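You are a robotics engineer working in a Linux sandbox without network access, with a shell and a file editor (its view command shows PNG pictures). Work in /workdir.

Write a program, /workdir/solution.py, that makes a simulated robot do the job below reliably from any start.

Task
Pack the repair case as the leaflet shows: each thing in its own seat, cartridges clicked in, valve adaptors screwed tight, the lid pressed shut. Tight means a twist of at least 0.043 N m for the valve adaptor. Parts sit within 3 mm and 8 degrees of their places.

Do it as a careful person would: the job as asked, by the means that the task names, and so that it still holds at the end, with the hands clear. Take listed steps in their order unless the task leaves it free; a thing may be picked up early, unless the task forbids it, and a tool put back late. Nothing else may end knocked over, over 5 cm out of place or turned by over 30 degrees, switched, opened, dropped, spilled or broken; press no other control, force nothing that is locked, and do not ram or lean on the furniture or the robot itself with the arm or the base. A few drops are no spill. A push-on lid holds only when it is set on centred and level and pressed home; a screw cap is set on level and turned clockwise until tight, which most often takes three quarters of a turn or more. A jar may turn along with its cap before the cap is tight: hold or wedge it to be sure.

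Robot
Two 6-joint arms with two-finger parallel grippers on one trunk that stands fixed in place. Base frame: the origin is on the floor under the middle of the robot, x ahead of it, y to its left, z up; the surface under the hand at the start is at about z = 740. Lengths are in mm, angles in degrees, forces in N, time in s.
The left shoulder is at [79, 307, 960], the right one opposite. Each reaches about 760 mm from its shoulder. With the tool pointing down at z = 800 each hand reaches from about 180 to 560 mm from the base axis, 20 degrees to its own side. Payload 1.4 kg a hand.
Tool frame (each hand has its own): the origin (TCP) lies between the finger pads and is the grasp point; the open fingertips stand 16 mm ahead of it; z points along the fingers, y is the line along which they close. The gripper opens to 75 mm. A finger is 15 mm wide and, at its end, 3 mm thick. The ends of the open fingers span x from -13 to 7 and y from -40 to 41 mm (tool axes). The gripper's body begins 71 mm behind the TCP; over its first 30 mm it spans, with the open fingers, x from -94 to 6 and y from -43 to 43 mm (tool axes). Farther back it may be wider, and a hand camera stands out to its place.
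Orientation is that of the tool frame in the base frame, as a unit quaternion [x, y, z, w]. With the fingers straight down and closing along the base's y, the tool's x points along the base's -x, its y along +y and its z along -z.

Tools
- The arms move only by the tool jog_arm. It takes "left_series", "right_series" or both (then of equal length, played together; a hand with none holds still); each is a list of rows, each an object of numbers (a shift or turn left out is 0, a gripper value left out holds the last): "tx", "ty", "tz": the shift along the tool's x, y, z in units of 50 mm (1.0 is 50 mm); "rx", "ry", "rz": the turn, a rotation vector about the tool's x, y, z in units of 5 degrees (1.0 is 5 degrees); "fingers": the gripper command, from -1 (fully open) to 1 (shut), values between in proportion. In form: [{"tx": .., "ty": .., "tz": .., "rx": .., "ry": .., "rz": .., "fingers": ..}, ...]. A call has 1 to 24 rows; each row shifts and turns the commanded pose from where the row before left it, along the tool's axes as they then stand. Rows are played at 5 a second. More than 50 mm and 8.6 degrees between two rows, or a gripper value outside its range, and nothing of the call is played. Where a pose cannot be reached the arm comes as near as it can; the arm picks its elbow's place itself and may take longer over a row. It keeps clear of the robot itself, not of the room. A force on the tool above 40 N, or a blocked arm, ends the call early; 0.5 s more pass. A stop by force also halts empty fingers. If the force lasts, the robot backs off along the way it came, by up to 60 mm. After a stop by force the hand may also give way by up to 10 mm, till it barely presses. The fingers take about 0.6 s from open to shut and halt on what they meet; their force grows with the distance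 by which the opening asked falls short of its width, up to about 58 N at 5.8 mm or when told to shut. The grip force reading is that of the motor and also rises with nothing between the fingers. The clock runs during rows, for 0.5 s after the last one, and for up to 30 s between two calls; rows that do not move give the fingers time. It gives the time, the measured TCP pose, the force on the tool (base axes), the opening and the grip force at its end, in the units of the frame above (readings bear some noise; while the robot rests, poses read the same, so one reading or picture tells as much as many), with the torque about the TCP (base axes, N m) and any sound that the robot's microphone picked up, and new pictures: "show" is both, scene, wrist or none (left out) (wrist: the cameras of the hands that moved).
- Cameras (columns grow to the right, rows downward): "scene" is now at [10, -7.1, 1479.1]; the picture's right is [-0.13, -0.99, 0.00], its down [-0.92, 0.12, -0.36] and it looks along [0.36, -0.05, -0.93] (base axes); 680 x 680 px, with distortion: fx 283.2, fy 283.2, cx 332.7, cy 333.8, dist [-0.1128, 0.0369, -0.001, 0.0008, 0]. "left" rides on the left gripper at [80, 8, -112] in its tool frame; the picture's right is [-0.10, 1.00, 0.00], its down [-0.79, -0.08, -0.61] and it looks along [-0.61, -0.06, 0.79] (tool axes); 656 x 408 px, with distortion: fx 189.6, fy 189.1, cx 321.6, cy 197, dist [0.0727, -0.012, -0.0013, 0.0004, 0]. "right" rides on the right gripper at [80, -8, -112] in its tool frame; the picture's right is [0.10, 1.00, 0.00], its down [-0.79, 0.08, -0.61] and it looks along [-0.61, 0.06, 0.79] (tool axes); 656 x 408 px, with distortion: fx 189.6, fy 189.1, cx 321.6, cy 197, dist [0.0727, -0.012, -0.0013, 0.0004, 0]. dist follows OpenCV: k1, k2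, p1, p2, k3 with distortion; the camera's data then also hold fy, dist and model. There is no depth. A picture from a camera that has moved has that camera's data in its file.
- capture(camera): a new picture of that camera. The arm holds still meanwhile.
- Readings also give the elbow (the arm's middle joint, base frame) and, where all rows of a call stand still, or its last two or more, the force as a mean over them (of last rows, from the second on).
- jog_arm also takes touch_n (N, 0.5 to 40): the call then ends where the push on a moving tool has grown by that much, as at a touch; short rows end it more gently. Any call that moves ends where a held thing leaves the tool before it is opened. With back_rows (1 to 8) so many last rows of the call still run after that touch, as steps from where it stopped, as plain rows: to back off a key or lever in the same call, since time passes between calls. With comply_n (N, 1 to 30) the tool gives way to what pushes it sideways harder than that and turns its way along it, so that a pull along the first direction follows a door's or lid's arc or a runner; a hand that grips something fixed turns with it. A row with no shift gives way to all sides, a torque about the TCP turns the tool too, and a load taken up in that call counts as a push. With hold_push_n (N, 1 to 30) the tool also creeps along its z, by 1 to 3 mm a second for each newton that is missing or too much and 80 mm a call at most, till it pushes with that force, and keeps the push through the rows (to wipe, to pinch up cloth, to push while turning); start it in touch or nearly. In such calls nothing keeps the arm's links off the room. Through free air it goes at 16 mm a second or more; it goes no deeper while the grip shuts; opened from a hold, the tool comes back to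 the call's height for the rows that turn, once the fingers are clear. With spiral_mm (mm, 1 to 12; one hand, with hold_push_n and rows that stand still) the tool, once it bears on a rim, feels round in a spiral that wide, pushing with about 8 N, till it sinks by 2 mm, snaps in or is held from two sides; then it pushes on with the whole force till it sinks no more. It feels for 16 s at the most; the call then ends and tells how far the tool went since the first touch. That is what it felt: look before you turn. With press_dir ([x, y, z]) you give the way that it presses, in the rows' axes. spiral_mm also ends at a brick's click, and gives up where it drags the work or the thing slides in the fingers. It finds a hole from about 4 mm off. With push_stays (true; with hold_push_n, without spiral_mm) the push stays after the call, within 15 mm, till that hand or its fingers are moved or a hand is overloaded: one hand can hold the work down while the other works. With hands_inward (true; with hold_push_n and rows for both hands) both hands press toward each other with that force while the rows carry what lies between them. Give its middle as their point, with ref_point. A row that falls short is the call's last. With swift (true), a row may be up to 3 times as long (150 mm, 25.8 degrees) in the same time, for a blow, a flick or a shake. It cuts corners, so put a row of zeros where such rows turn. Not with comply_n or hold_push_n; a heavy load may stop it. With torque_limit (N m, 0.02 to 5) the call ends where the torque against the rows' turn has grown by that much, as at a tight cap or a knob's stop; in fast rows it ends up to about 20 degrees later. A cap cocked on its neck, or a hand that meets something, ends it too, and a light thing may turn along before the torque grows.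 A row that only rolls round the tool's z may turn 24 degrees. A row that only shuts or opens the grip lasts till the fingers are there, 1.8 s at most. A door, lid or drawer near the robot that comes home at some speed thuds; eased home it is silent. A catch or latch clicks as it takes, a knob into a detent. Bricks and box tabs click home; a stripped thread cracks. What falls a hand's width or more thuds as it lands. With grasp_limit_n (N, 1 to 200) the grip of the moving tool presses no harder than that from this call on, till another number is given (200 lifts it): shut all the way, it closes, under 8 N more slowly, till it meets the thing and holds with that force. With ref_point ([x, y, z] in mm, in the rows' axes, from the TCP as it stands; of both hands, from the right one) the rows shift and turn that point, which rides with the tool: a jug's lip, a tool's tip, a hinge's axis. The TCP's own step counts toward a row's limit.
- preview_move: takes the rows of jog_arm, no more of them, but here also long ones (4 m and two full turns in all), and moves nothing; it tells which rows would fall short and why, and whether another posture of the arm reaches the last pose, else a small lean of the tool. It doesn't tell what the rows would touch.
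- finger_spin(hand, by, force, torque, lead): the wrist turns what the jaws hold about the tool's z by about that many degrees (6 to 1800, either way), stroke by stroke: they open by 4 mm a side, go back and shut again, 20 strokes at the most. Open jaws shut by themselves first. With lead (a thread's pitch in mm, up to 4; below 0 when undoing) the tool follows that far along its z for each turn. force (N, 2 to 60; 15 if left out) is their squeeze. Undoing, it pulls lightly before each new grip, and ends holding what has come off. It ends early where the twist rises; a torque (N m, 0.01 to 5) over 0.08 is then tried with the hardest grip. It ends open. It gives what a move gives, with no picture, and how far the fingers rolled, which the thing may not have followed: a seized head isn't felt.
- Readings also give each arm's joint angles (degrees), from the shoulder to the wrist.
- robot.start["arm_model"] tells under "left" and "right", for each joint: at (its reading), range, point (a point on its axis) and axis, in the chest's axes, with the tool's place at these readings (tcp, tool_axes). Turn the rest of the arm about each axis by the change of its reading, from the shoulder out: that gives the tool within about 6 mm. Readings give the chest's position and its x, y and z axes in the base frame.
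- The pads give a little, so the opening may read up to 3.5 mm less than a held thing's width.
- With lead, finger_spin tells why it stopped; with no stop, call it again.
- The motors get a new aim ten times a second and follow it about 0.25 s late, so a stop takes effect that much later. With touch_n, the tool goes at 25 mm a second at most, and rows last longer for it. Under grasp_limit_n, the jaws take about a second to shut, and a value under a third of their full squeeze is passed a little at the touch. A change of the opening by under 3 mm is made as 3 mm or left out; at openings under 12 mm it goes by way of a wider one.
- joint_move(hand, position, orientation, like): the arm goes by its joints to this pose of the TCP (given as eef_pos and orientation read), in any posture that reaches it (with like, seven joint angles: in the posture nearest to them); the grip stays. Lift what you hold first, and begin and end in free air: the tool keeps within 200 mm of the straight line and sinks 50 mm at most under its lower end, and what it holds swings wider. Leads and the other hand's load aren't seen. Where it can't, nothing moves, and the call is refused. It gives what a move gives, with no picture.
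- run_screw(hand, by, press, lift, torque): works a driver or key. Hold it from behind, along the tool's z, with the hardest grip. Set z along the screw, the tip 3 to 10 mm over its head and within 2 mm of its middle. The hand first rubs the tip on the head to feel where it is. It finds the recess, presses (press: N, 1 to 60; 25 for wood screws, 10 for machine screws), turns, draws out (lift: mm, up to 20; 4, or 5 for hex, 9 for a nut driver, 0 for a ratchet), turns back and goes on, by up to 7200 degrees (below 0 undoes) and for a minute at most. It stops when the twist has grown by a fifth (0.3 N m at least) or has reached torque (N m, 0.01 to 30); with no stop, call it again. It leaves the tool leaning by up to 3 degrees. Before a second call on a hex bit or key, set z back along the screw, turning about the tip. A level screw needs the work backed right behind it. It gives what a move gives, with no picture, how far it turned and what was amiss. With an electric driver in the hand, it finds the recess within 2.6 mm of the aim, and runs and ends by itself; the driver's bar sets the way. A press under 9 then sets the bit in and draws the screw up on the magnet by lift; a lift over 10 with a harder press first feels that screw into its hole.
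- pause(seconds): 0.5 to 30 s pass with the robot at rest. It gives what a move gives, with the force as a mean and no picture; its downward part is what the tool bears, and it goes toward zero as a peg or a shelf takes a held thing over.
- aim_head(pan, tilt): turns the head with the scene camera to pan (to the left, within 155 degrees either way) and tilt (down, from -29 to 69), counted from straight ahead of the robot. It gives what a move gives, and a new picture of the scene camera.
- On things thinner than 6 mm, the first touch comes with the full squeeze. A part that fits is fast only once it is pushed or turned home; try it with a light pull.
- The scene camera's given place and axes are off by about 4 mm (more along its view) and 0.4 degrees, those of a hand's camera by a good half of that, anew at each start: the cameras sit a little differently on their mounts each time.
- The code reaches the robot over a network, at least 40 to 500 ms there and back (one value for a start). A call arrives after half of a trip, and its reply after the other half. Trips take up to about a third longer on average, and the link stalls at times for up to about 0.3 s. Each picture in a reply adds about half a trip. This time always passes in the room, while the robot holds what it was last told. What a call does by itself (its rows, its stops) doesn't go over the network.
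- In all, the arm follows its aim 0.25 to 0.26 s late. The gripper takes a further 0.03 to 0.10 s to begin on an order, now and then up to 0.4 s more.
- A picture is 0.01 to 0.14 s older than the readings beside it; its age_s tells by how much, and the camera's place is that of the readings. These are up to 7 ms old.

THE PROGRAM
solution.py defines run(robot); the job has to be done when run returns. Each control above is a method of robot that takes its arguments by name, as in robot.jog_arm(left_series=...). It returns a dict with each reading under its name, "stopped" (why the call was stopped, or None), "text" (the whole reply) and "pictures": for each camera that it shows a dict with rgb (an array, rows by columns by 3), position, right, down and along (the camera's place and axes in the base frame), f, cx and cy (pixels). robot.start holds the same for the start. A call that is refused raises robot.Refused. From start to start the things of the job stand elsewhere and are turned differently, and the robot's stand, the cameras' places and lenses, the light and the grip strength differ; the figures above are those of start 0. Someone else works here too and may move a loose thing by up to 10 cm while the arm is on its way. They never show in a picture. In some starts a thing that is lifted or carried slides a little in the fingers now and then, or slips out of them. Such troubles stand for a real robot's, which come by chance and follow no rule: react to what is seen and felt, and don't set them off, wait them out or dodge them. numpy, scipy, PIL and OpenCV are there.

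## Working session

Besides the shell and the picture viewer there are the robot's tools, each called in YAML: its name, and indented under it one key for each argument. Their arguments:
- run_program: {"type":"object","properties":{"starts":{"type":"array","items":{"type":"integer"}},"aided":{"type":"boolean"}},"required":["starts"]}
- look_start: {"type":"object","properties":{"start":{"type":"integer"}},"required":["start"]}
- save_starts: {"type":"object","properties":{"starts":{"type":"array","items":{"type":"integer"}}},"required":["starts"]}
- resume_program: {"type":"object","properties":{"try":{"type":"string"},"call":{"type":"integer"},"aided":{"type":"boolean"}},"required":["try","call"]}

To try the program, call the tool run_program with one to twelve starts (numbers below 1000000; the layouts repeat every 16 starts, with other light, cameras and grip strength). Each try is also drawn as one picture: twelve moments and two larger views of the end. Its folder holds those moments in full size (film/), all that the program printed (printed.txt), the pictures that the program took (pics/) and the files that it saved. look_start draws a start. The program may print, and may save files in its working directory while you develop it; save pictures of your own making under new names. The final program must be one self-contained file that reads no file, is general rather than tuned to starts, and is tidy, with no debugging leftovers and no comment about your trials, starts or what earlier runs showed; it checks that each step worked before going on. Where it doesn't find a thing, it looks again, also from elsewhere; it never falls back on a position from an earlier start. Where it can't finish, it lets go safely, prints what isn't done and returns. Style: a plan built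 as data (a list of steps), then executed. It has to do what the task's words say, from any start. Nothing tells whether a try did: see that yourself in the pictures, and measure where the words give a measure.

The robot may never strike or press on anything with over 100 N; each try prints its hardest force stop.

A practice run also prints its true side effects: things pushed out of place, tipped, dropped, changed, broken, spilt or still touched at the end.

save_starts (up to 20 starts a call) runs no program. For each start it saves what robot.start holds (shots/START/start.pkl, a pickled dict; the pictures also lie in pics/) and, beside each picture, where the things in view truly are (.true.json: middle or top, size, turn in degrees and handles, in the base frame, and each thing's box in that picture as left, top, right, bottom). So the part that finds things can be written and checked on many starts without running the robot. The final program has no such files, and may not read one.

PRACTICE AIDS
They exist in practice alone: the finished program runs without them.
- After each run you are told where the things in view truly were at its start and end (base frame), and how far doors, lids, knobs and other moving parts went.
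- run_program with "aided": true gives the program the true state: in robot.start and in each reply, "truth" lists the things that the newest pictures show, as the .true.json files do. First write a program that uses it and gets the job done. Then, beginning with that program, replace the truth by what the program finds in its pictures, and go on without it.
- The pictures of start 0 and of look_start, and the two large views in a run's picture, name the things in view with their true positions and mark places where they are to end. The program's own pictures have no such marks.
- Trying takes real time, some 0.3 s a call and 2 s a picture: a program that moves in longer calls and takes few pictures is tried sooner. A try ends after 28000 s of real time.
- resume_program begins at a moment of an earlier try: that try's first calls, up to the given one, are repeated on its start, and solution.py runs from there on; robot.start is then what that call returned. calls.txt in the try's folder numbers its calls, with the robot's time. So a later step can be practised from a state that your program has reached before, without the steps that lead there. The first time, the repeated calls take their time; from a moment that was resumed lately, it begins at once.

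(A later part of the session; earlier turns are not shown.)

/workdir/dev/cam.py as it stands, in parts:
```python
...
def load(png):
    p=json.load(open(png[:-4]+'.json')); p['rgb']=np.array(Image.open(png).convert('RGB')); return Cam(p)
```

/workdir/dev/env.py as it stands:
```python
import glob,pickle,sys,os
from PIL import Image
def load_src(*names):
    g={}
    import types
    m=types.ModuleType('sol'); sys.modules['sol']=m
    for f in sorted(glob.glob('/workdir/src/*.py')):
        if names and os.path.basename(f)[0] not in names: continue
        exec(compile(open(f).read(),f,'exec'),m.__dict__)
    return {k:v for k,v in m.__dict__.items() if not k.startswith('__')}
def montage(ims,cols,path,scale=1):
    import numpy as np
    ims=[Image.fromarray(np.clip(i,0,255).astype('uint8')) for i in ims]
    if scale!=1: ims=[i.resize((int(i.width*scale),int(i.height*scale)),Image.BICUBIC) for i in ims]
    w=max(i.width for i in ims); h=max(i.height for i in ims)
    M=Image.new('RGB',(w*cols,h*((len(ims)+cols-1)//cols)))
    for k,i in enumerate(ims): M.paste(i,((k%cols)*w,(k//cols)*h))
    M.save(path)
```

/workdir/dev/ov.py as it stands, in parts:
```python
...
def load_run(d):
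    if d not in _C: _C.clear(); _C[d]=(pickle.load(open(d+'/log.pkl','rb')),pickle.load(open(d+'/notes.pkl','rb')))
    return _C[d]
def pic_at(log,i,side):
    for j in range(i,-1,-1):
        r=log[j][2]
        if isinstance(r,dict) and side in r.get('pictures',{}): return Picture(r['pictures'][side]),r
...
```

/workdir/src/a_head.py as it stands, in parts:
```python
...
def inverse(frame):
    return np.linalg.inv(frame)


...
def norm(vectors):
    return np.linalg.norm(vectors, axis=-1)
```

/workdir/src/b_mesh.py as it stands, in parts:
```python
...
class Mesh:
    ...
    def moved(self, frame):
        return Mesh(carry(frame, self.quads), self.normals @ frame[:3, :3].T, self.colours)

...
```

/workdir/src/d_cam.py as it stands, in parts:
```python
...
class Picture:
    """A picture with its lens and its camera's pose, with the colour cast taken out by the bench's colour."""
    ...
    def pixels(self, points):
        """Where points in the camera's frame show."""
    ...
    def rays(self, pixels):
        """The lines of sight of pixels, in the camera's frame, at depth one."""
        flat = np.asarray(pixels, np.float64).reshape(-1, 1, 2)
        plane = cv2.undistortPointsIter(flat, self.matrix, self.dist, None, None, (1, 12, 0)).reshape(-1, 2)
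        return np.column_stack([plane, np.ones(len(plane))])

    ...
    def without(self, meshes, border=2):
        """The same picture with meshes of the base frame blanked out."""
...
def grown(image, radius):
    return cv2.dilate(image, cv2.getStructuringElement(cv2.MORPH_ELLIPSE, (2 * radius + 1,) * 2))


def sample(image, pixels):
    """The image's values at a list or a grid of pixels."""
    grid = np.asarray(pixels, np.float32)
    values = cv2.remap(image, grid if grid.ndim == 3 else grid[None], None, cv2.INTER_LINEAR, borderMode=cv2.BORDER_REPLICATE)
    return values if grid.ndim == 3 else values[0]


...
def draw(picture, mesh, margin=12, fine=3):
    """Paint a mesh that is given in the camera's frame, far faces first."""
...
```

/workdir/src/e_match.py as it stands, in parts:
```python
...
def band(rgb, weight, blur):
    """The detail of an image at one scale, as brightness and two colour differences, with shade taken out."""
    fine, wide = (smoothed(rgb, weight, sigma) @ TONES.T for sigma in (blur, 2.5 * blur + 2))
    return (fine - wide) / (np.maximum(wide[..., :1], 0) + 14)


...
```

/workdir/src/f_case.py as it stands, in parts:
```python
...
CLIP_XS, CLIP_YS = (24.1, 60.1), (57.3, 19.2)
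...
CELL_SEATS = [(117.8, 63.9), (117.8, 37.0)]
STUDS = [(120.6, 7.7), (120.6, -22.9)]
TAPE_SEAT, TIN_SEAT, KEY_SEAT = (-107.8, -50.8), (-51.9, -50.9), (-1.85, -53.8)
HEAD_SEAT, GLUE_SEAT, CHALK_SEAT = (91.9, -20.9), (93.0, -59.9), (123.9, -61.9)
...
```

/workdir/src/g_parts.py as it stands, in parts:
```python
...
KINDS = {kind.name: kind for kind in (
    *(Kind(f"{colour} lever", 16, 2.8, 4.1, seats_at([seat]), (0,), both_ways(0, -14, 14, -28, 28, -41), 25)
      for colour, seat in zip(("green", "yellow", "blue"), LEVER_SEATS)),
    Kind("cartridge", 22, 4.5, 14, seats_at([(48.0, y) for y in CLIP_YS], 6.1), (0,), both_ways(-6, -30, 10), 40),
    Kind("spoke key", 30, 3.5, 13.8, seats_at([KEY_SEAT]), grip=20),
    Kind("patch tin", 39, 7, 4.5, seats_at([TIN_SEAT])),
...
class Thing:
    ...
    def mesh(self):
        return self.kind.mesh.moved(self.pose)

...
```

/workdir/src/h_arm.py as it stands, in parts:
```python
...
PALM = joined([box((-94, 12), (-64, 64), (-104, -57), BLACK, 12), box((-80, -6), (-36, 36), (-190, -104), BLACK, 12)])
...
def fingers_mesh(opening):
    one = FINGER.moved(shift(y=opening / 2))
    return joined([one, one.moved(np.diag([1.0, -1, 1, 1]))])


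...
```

View /workdir/v/a.png

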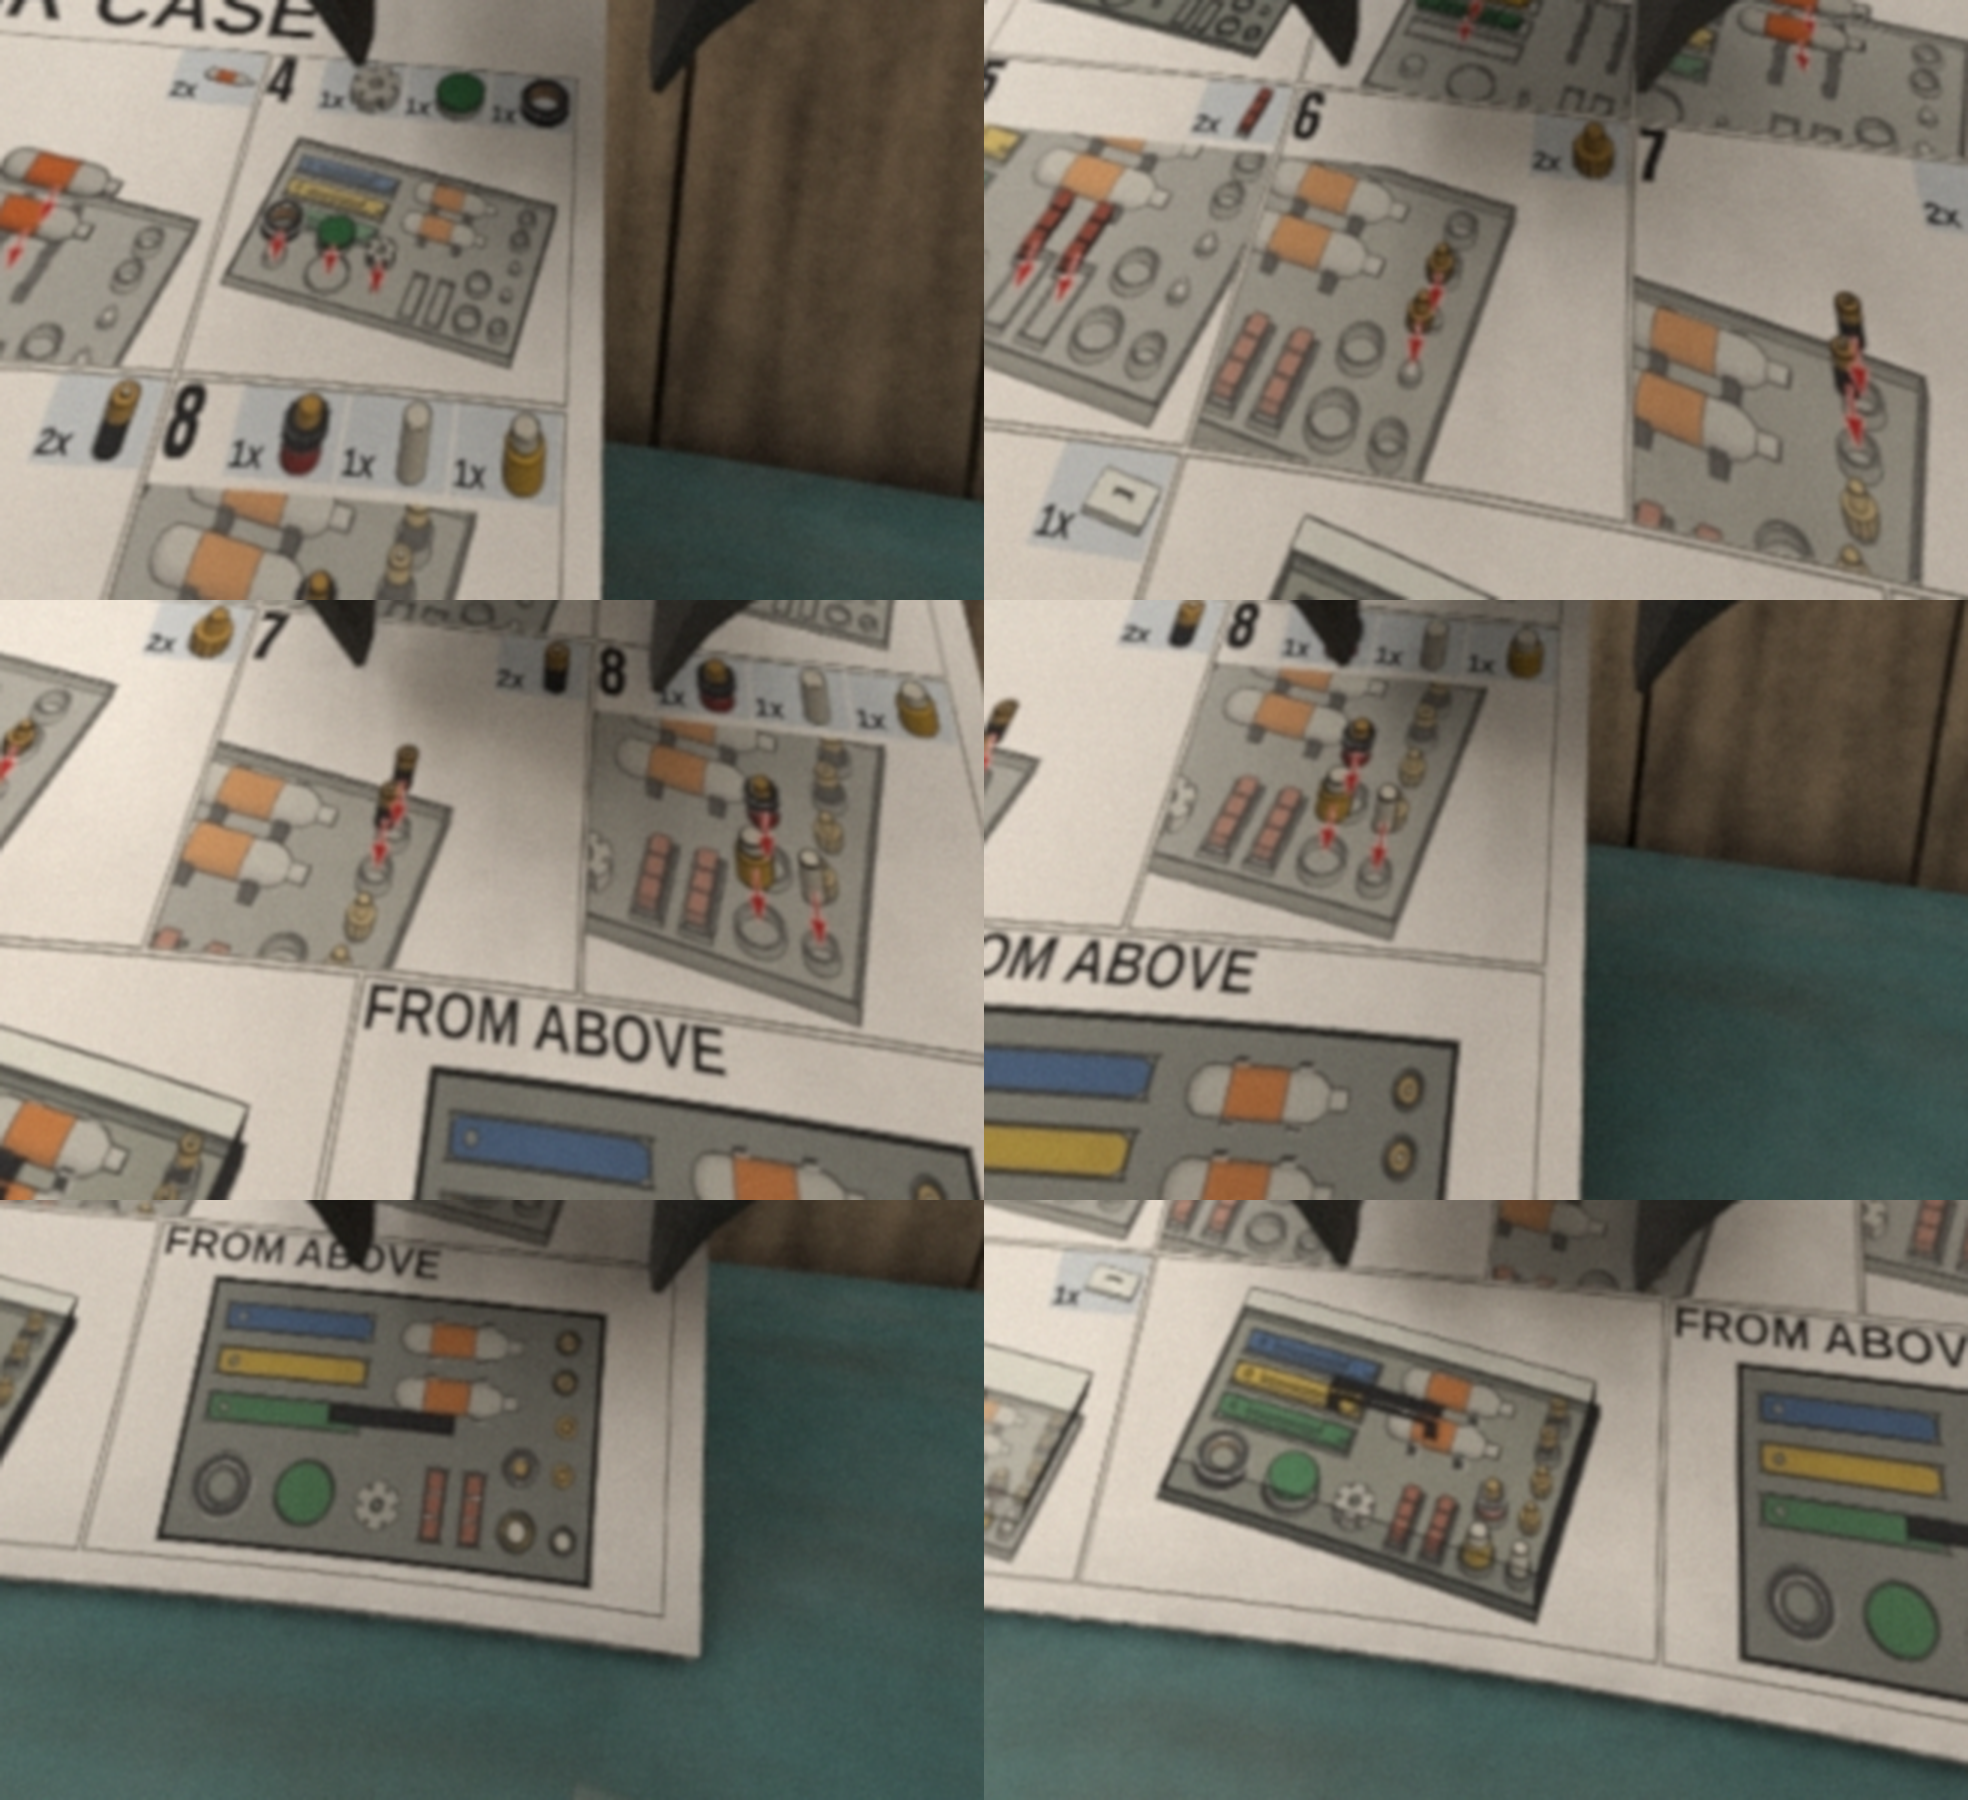

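```bash
cd /workdir/dev; cat > a11.py <<'E'
from env import *
import json
globals().update(load_src())
f='../runs/004_start7/pics/007_right'; d=json.load(open(f+'.json')); d['rgb']=np.array(Image.open(f+'.png').convert('RGB'))
if 'f' not in d: print(d.keys())
P=Picture(d)
def raw(p): x,y=p[0]/3+164,(p[1]-1200)/3+208; return [656-x-.5,408-y-.5]
src=[(221,1485),(304,1492),(377,1505),(516,1532),(562,1541),(521,1467),(568,1343),(565,1382),(564,1426),(562,1475),(238,1316),(234,1360),(229,1406)]
dst=[TAPE_SEAT,TIN_SEAT,KEY_SEAT,GLUE_SEAT,CHALK_SEAT,HEAD_SEAT,*CELL_SEATS,*STUDS,(-117.7,60),(-117.7,29.1),(-117.7,-1.9)]
R=P.rays([raw(p) for p in src])[:,:2]; Hm,_=cv2.findHomography(np.array(dst),R)
print((cv2.perspectiveTransform(R[None],np.linalg.inv(Hm))[0]-dst).round(1).T)
Z=5; g=np.stack(np.meshgrid(np.arange(-150*Z,150*Z)/Z,np.arange(95*Z,-95*Z,-1)/Z),-1)
r=cv2.perspectiveTransform(g,Hm); im=sample(P.rgb,P.pixels(np.dstack([r,np.ones(r.shape[:2])]))).copy()
for x in range(-140,141,10): cv2.line(im,((x+150)*Z,0),((x+150)*Z,25 if x%50 else 45),(255,0,0)); cv2.line(im,((x+150)*Z,270),((x+150)*Z,290),(255,0,0))
for x in CLIP_XS: cv2.line(im,(int((x+150)*Z),80),(int((x+150)*Z),110),(0,0,255))
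montage([im*1.3],1,'../v/a.png')
for y in CLIP_YS:
    row=im[int((95-y)*Z)-8:int((95-y)*Z)+8].mean(0); x=np.arange(len(row))/Z-150; o=row[:,0]-row[:,2]; m=(x>-5)&(x<105)
    t=(o[m].max()+np.median(o[m&(x<18)]))/2; print('band',x[m&(o>t)][[0,-1]]); L=row.mean(1); t=(np.median(L[(x>8)&(x<22)])+np.median(L[(x>95)&(x<104)]))/2; print('ends',x[m&(L>t)][[0,-1]])
E
python3 a11.py
```

```text
[[-1.5 -0.5  0.   0.  -0.2  0.7  0.4  0.3 -1.   0.1 -2.4  0.7  3.4]
 [-0.5  0.2 -0.2 -0.3 -0.1  0.2 -0.6 -0.1  0.6  0.3 -0.4  0.3  0.6]]
band [22.  51.8]
ends [ 2.  74.8]
band [21.8 51.6]
ends [ 1.6 84. ]
```

```bash
cd /workdir/dev; sed -i 's/,(238,1316),(234,1360),(229,1406)\]/,(246,1316),(234,1360),(218,1406)]/' a11.py; python3 a11.py
```

```text
[[ 1.1  0.5  0.3 -0.1 -0.1  0.4  0.2  0.2 -1.   0.1  1.5  0.2 -3.3]
 [ 0.2  0.7  0.2 -0.4 -0.3 -0.2  0.3  0.1  0.3 -0.1 -0.3 -0.3 -0.3]]
band [20.  50.2]
ends [-0.4 82. ]
band [20.4 50.6]
ends [ 0.4 83.2]
```

View /workdir/v/a.png

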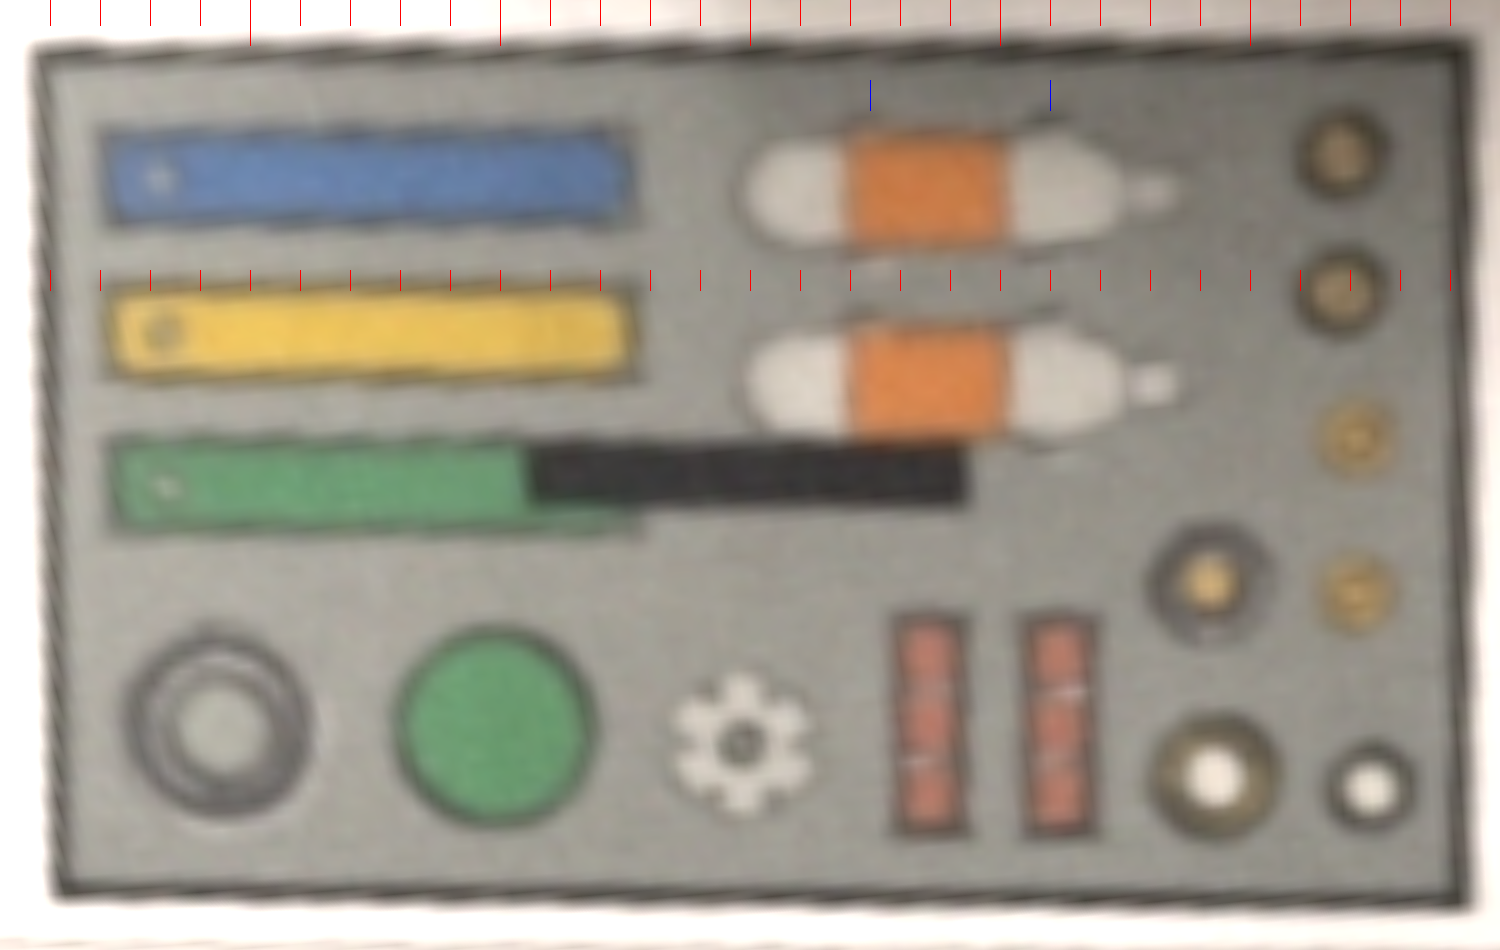

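```bash
cd /workdir
cd dev; cat > a12.py <<'E'
from ov import *
def creases(picture):
    detail = band(picture.rgb, np.ones(picture.hidden.shape, np.float32), 0.7)
    strength = cv2.GaussianBlur(norm(np.gradient(detail, axis=0)), (5, 1), 1.2)
    strength = strength / (strength + 0.03)
    return strength - cv2.GaussianBlur(strength, (1, 11), 0, sigmaY=2)
def slip(before, after, mesh):
    d=draw(before, mesh.moved(inverse(before.camera)),fine=1)
    area=np.zeros(before.hidden.shape,bool); area[d.window]=grown(d.cover,2)>0
    area&=~before.hidden; area[:8]=False; area[-8:]=False
    rows,cols=np.nonzero(area); a=creases(before); b=creases(after); out=[]
    for part in (rows<np.median(rows),rows>=np.median(rows),rows>-1):
        r,c=rows[part],cols[part]; x=a[r,c]
        s=np.array([(x*b[r+k,c]).sum()/np.sqrt((x*x).sum()*(b[r+k,c]**2).sum()) for k in range(-7,8)])
        i=np.clip(s.argmax(),1,13); sub=i-7+.5*(s[i-1]-s[i+1])/(s[i-1]-2*s[i]+s[i+1])
        out.append(f'{s[7]:5.2f} {s.max():4.2f} @{sub:5.1f}')
    return ' | '.join(out)
d='../runs/015_start0'; log,notes=load_run(d); prev=None
for t,i,k in notes:
    if t=='load':
        P,r=pic_at(log,i,k['side']); P.camera=k['camera']; K=KINDS[k['kind']]
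        if prev=='shut': R=P.without([PALM.moved(k['tool']),fingers_mesh(r[k['side']+'_width']).moved(k['tool'])],0); M=K.mesh.moved(k['found']); print(k['kind']); n=0
        else:
            n+=1
            if n<4 or n%3==0: print('  ',i,slip(R,P,M))
    prev=t
E
python3 a12.py
```

```text
spoke key
   64  0.41 0.41 @  0.4 |  0.61 0.61 @ -0.1 |  0.54 0.54 @  0.0
   70  0.24 0.25 @ -0.6 |  0.27 0.27 @ -0.1 |  0.25 0.25 @ -0.3
   76  0.09 0.30 @ -1.0 |  0.27 0.27 @ -0.2 |  0.20 0.24 @ -0.6
   92  0.08 0.25 @ -1.0 |  0.23 0.23 @ -0.4 |  0.18 0.23 @ -0.7
   111  0.63 0.63 @  0.2 |  0.62 0.62 @  0.3 |  0.62 0.62 @  0.2
patch tin
   140  0.60 0.60 @  0.2 |  0.66 0.66 @ -0.1 |  0.62 0.62 @  0.0
   146  0.72 0.72 @  0.1 |  0.62 0.62 @ -0.1 |  0.68 0.68 @  0.0
   149  0.69 0.69 @  0.1 |  0.67 0.67 @ -0.1 |  0.68 0.68 @ -0.0
brake pad
   176  0.59 0.59 @ -0.1 |  0.58 0.58 @ -0.1 |  0.58 0.58 @ -0.1
   183  0.48 0.48 @ -0.2 |  0.51 0.51 @ -0.1 |  0.49 0.49 @ -0.2
   189  0.54 0.54 @ -0.2 |  0.50 0.50 @ -0.0 |  0.51 0.51 @ -0.1
   207  0.66 0.66 @ -0.1 |  0.48 0.48 @  0.1 |  0.56 0.56 @ -0.0
   225  0.56 0.56 @ -0.2 |  0.43 0.43 @  0.3 |  0.48 0.48 @ -0.0
   243  0.60 0.60 @ -0.1 |  0.40 0.46 @ -5.1 |  0.48 0.48 @ -0.0
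   262  0.67 0.67 @ -0.1 |  0.46 0.48 @ -4.8 |  0.57 0.57 @ -0.0
lamp cell
   294  0.64 0.64 @ -0.1 |  0.53 0.53 @  0.0 |  0.59 0.59 @ -0.1
   300  0.18 0.32 @ -1.6 |  0.47 0.47 @  0.0 |  0.33 0.33 @ -0.2
   306  0.66 0.66 @ -0.4 |  0.43 0.43 @  0.1 |  0.54 0.54 @ -0.2
   324  0.55 0.55 @ -0.5 |  0.45 0.45 @  0.2 |  0.50 0.50 @ -0.2
   340  0.74 0.74 @ -0.0 |  0.62 0.62 @ -0.0 |  0.68 0.68 @ -0.0
   359  0.75 0.75 @ -0.1 |  0.44 0.44 @  0.1 |  0.59 0.59 @ -0.0
   376  0.44 0.44 @  0.1 |  0.61 0.61 @  0.1 |  0.52 0.52 @  0.1
inflator head
   407  0.69 0.69 @ -0.1 |  0.77 0.77 @  0.0 |  0.74 0.74 @ -0.0
   413  0.61 0.61 @  0.1 |  0.64 0.64 @ -0.0 |  0.62 0.62 @  0.0
   418  0.78 0.78 @  0.0 |  0.69 0.69 @ -0.0 |  0.72 0.72 @ -0.0
   433  0.66 0.66 @ -0.0 |  0.72 0.72 @  0.0 |  0.69 0.69 @ -0.0
   448  0.71 0.71 @  0.0 |  0.66 0.66 @ -0.1 |  0.68 0.68 @ -0.0
   467 -0.04 0.26 @-12.0 | -0.06 0.29 @ -1.5 | -0.05 0.25 @ -1.6
   484 -0.04 0.28 @ -2.1 | -0.04 0.31 @ -1.8 | -0.04 0.30 @ -1.9
glue pot
   515  0.75 0.75 @ -0.1 |  0.61 0.61 @  0.0 |  0.67 0.67 @ -0.0
   521  0.69 0.69 @ -0.1 |  0.57 0.57 @ -0.0 |  0.62 0.62 @ -0.0
   526  0.79 0.79 @ -0.0 |  0.59 0.59 @ -0.0 |  0.69 0.69 @ -0.0
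   541  0.73 0.73 @  0.0 |  0.62 0.62 @  0.1 |  0.67 0.67 @  0.0
blue lever
blue lever
yellow lever
   640  0.80 0.80 @  0.0 |  0.44 0.44 @ -0.0 |  0.61 0.61 @  0.0
   646  0.72 0.72 @  0.3 |  0.37 0.37 @  0.1 |  0.55 0.55 @  0.2
   652  0.70 0.70 @  0.4 |  0.44 0.44 @ -0.0 |  0.57 0.57 @  0.2
   668  0.68 0.68 @  0.4 |  0.35 0.35 @ -0.0 |  0.52 0.52 @  0.2
   684  0.77 0.77 @  0.3 |  0.47 0.47 @  0.1 |  0.63 0.63 @  0.2
   698  0.78 0.78 @  0.2 |  0.41 0.41 @  0.1 |  0.60 0.60 @  0.2
   716  0.84 0.84 @  0.1 |  0.51 0.51 @ -0.0 |  0.69 0.69 @  0.0
cartridge
   750  0.38 0.38 @  0.0 |  0.59 0.59 @  0.0 |  0.50 0.50 @  0.0
   756  0.38 0.38 @  0.0 |  0.56 0.56 @ -0.1 |  0.49 0.49 @ -0.0
   762  0.33 0.33 @  0.1 |  0.57 0.57 @ -0.0 |  0.48 0.48 @  0.0
   779  0.33 0.33 @  0.1 |  0.53 0.53 @ -0.0 |  0.45 0.45 @  0.0
   794  0.30 0.30 @  0.1 |  0.54 0.54 @  0.0 |  0.45 0.45 @  0.1
   809  0.31 0.31 @  0.1 |  0.52 0.52 @ -0.0 |  0.44 0.44 @  0.0
   827  0.27 0.27 @  0.2 |  0.53 0.53 @  0.0 |  0.44 0.44 @  0.1
rim tape
chalk
chalk
```

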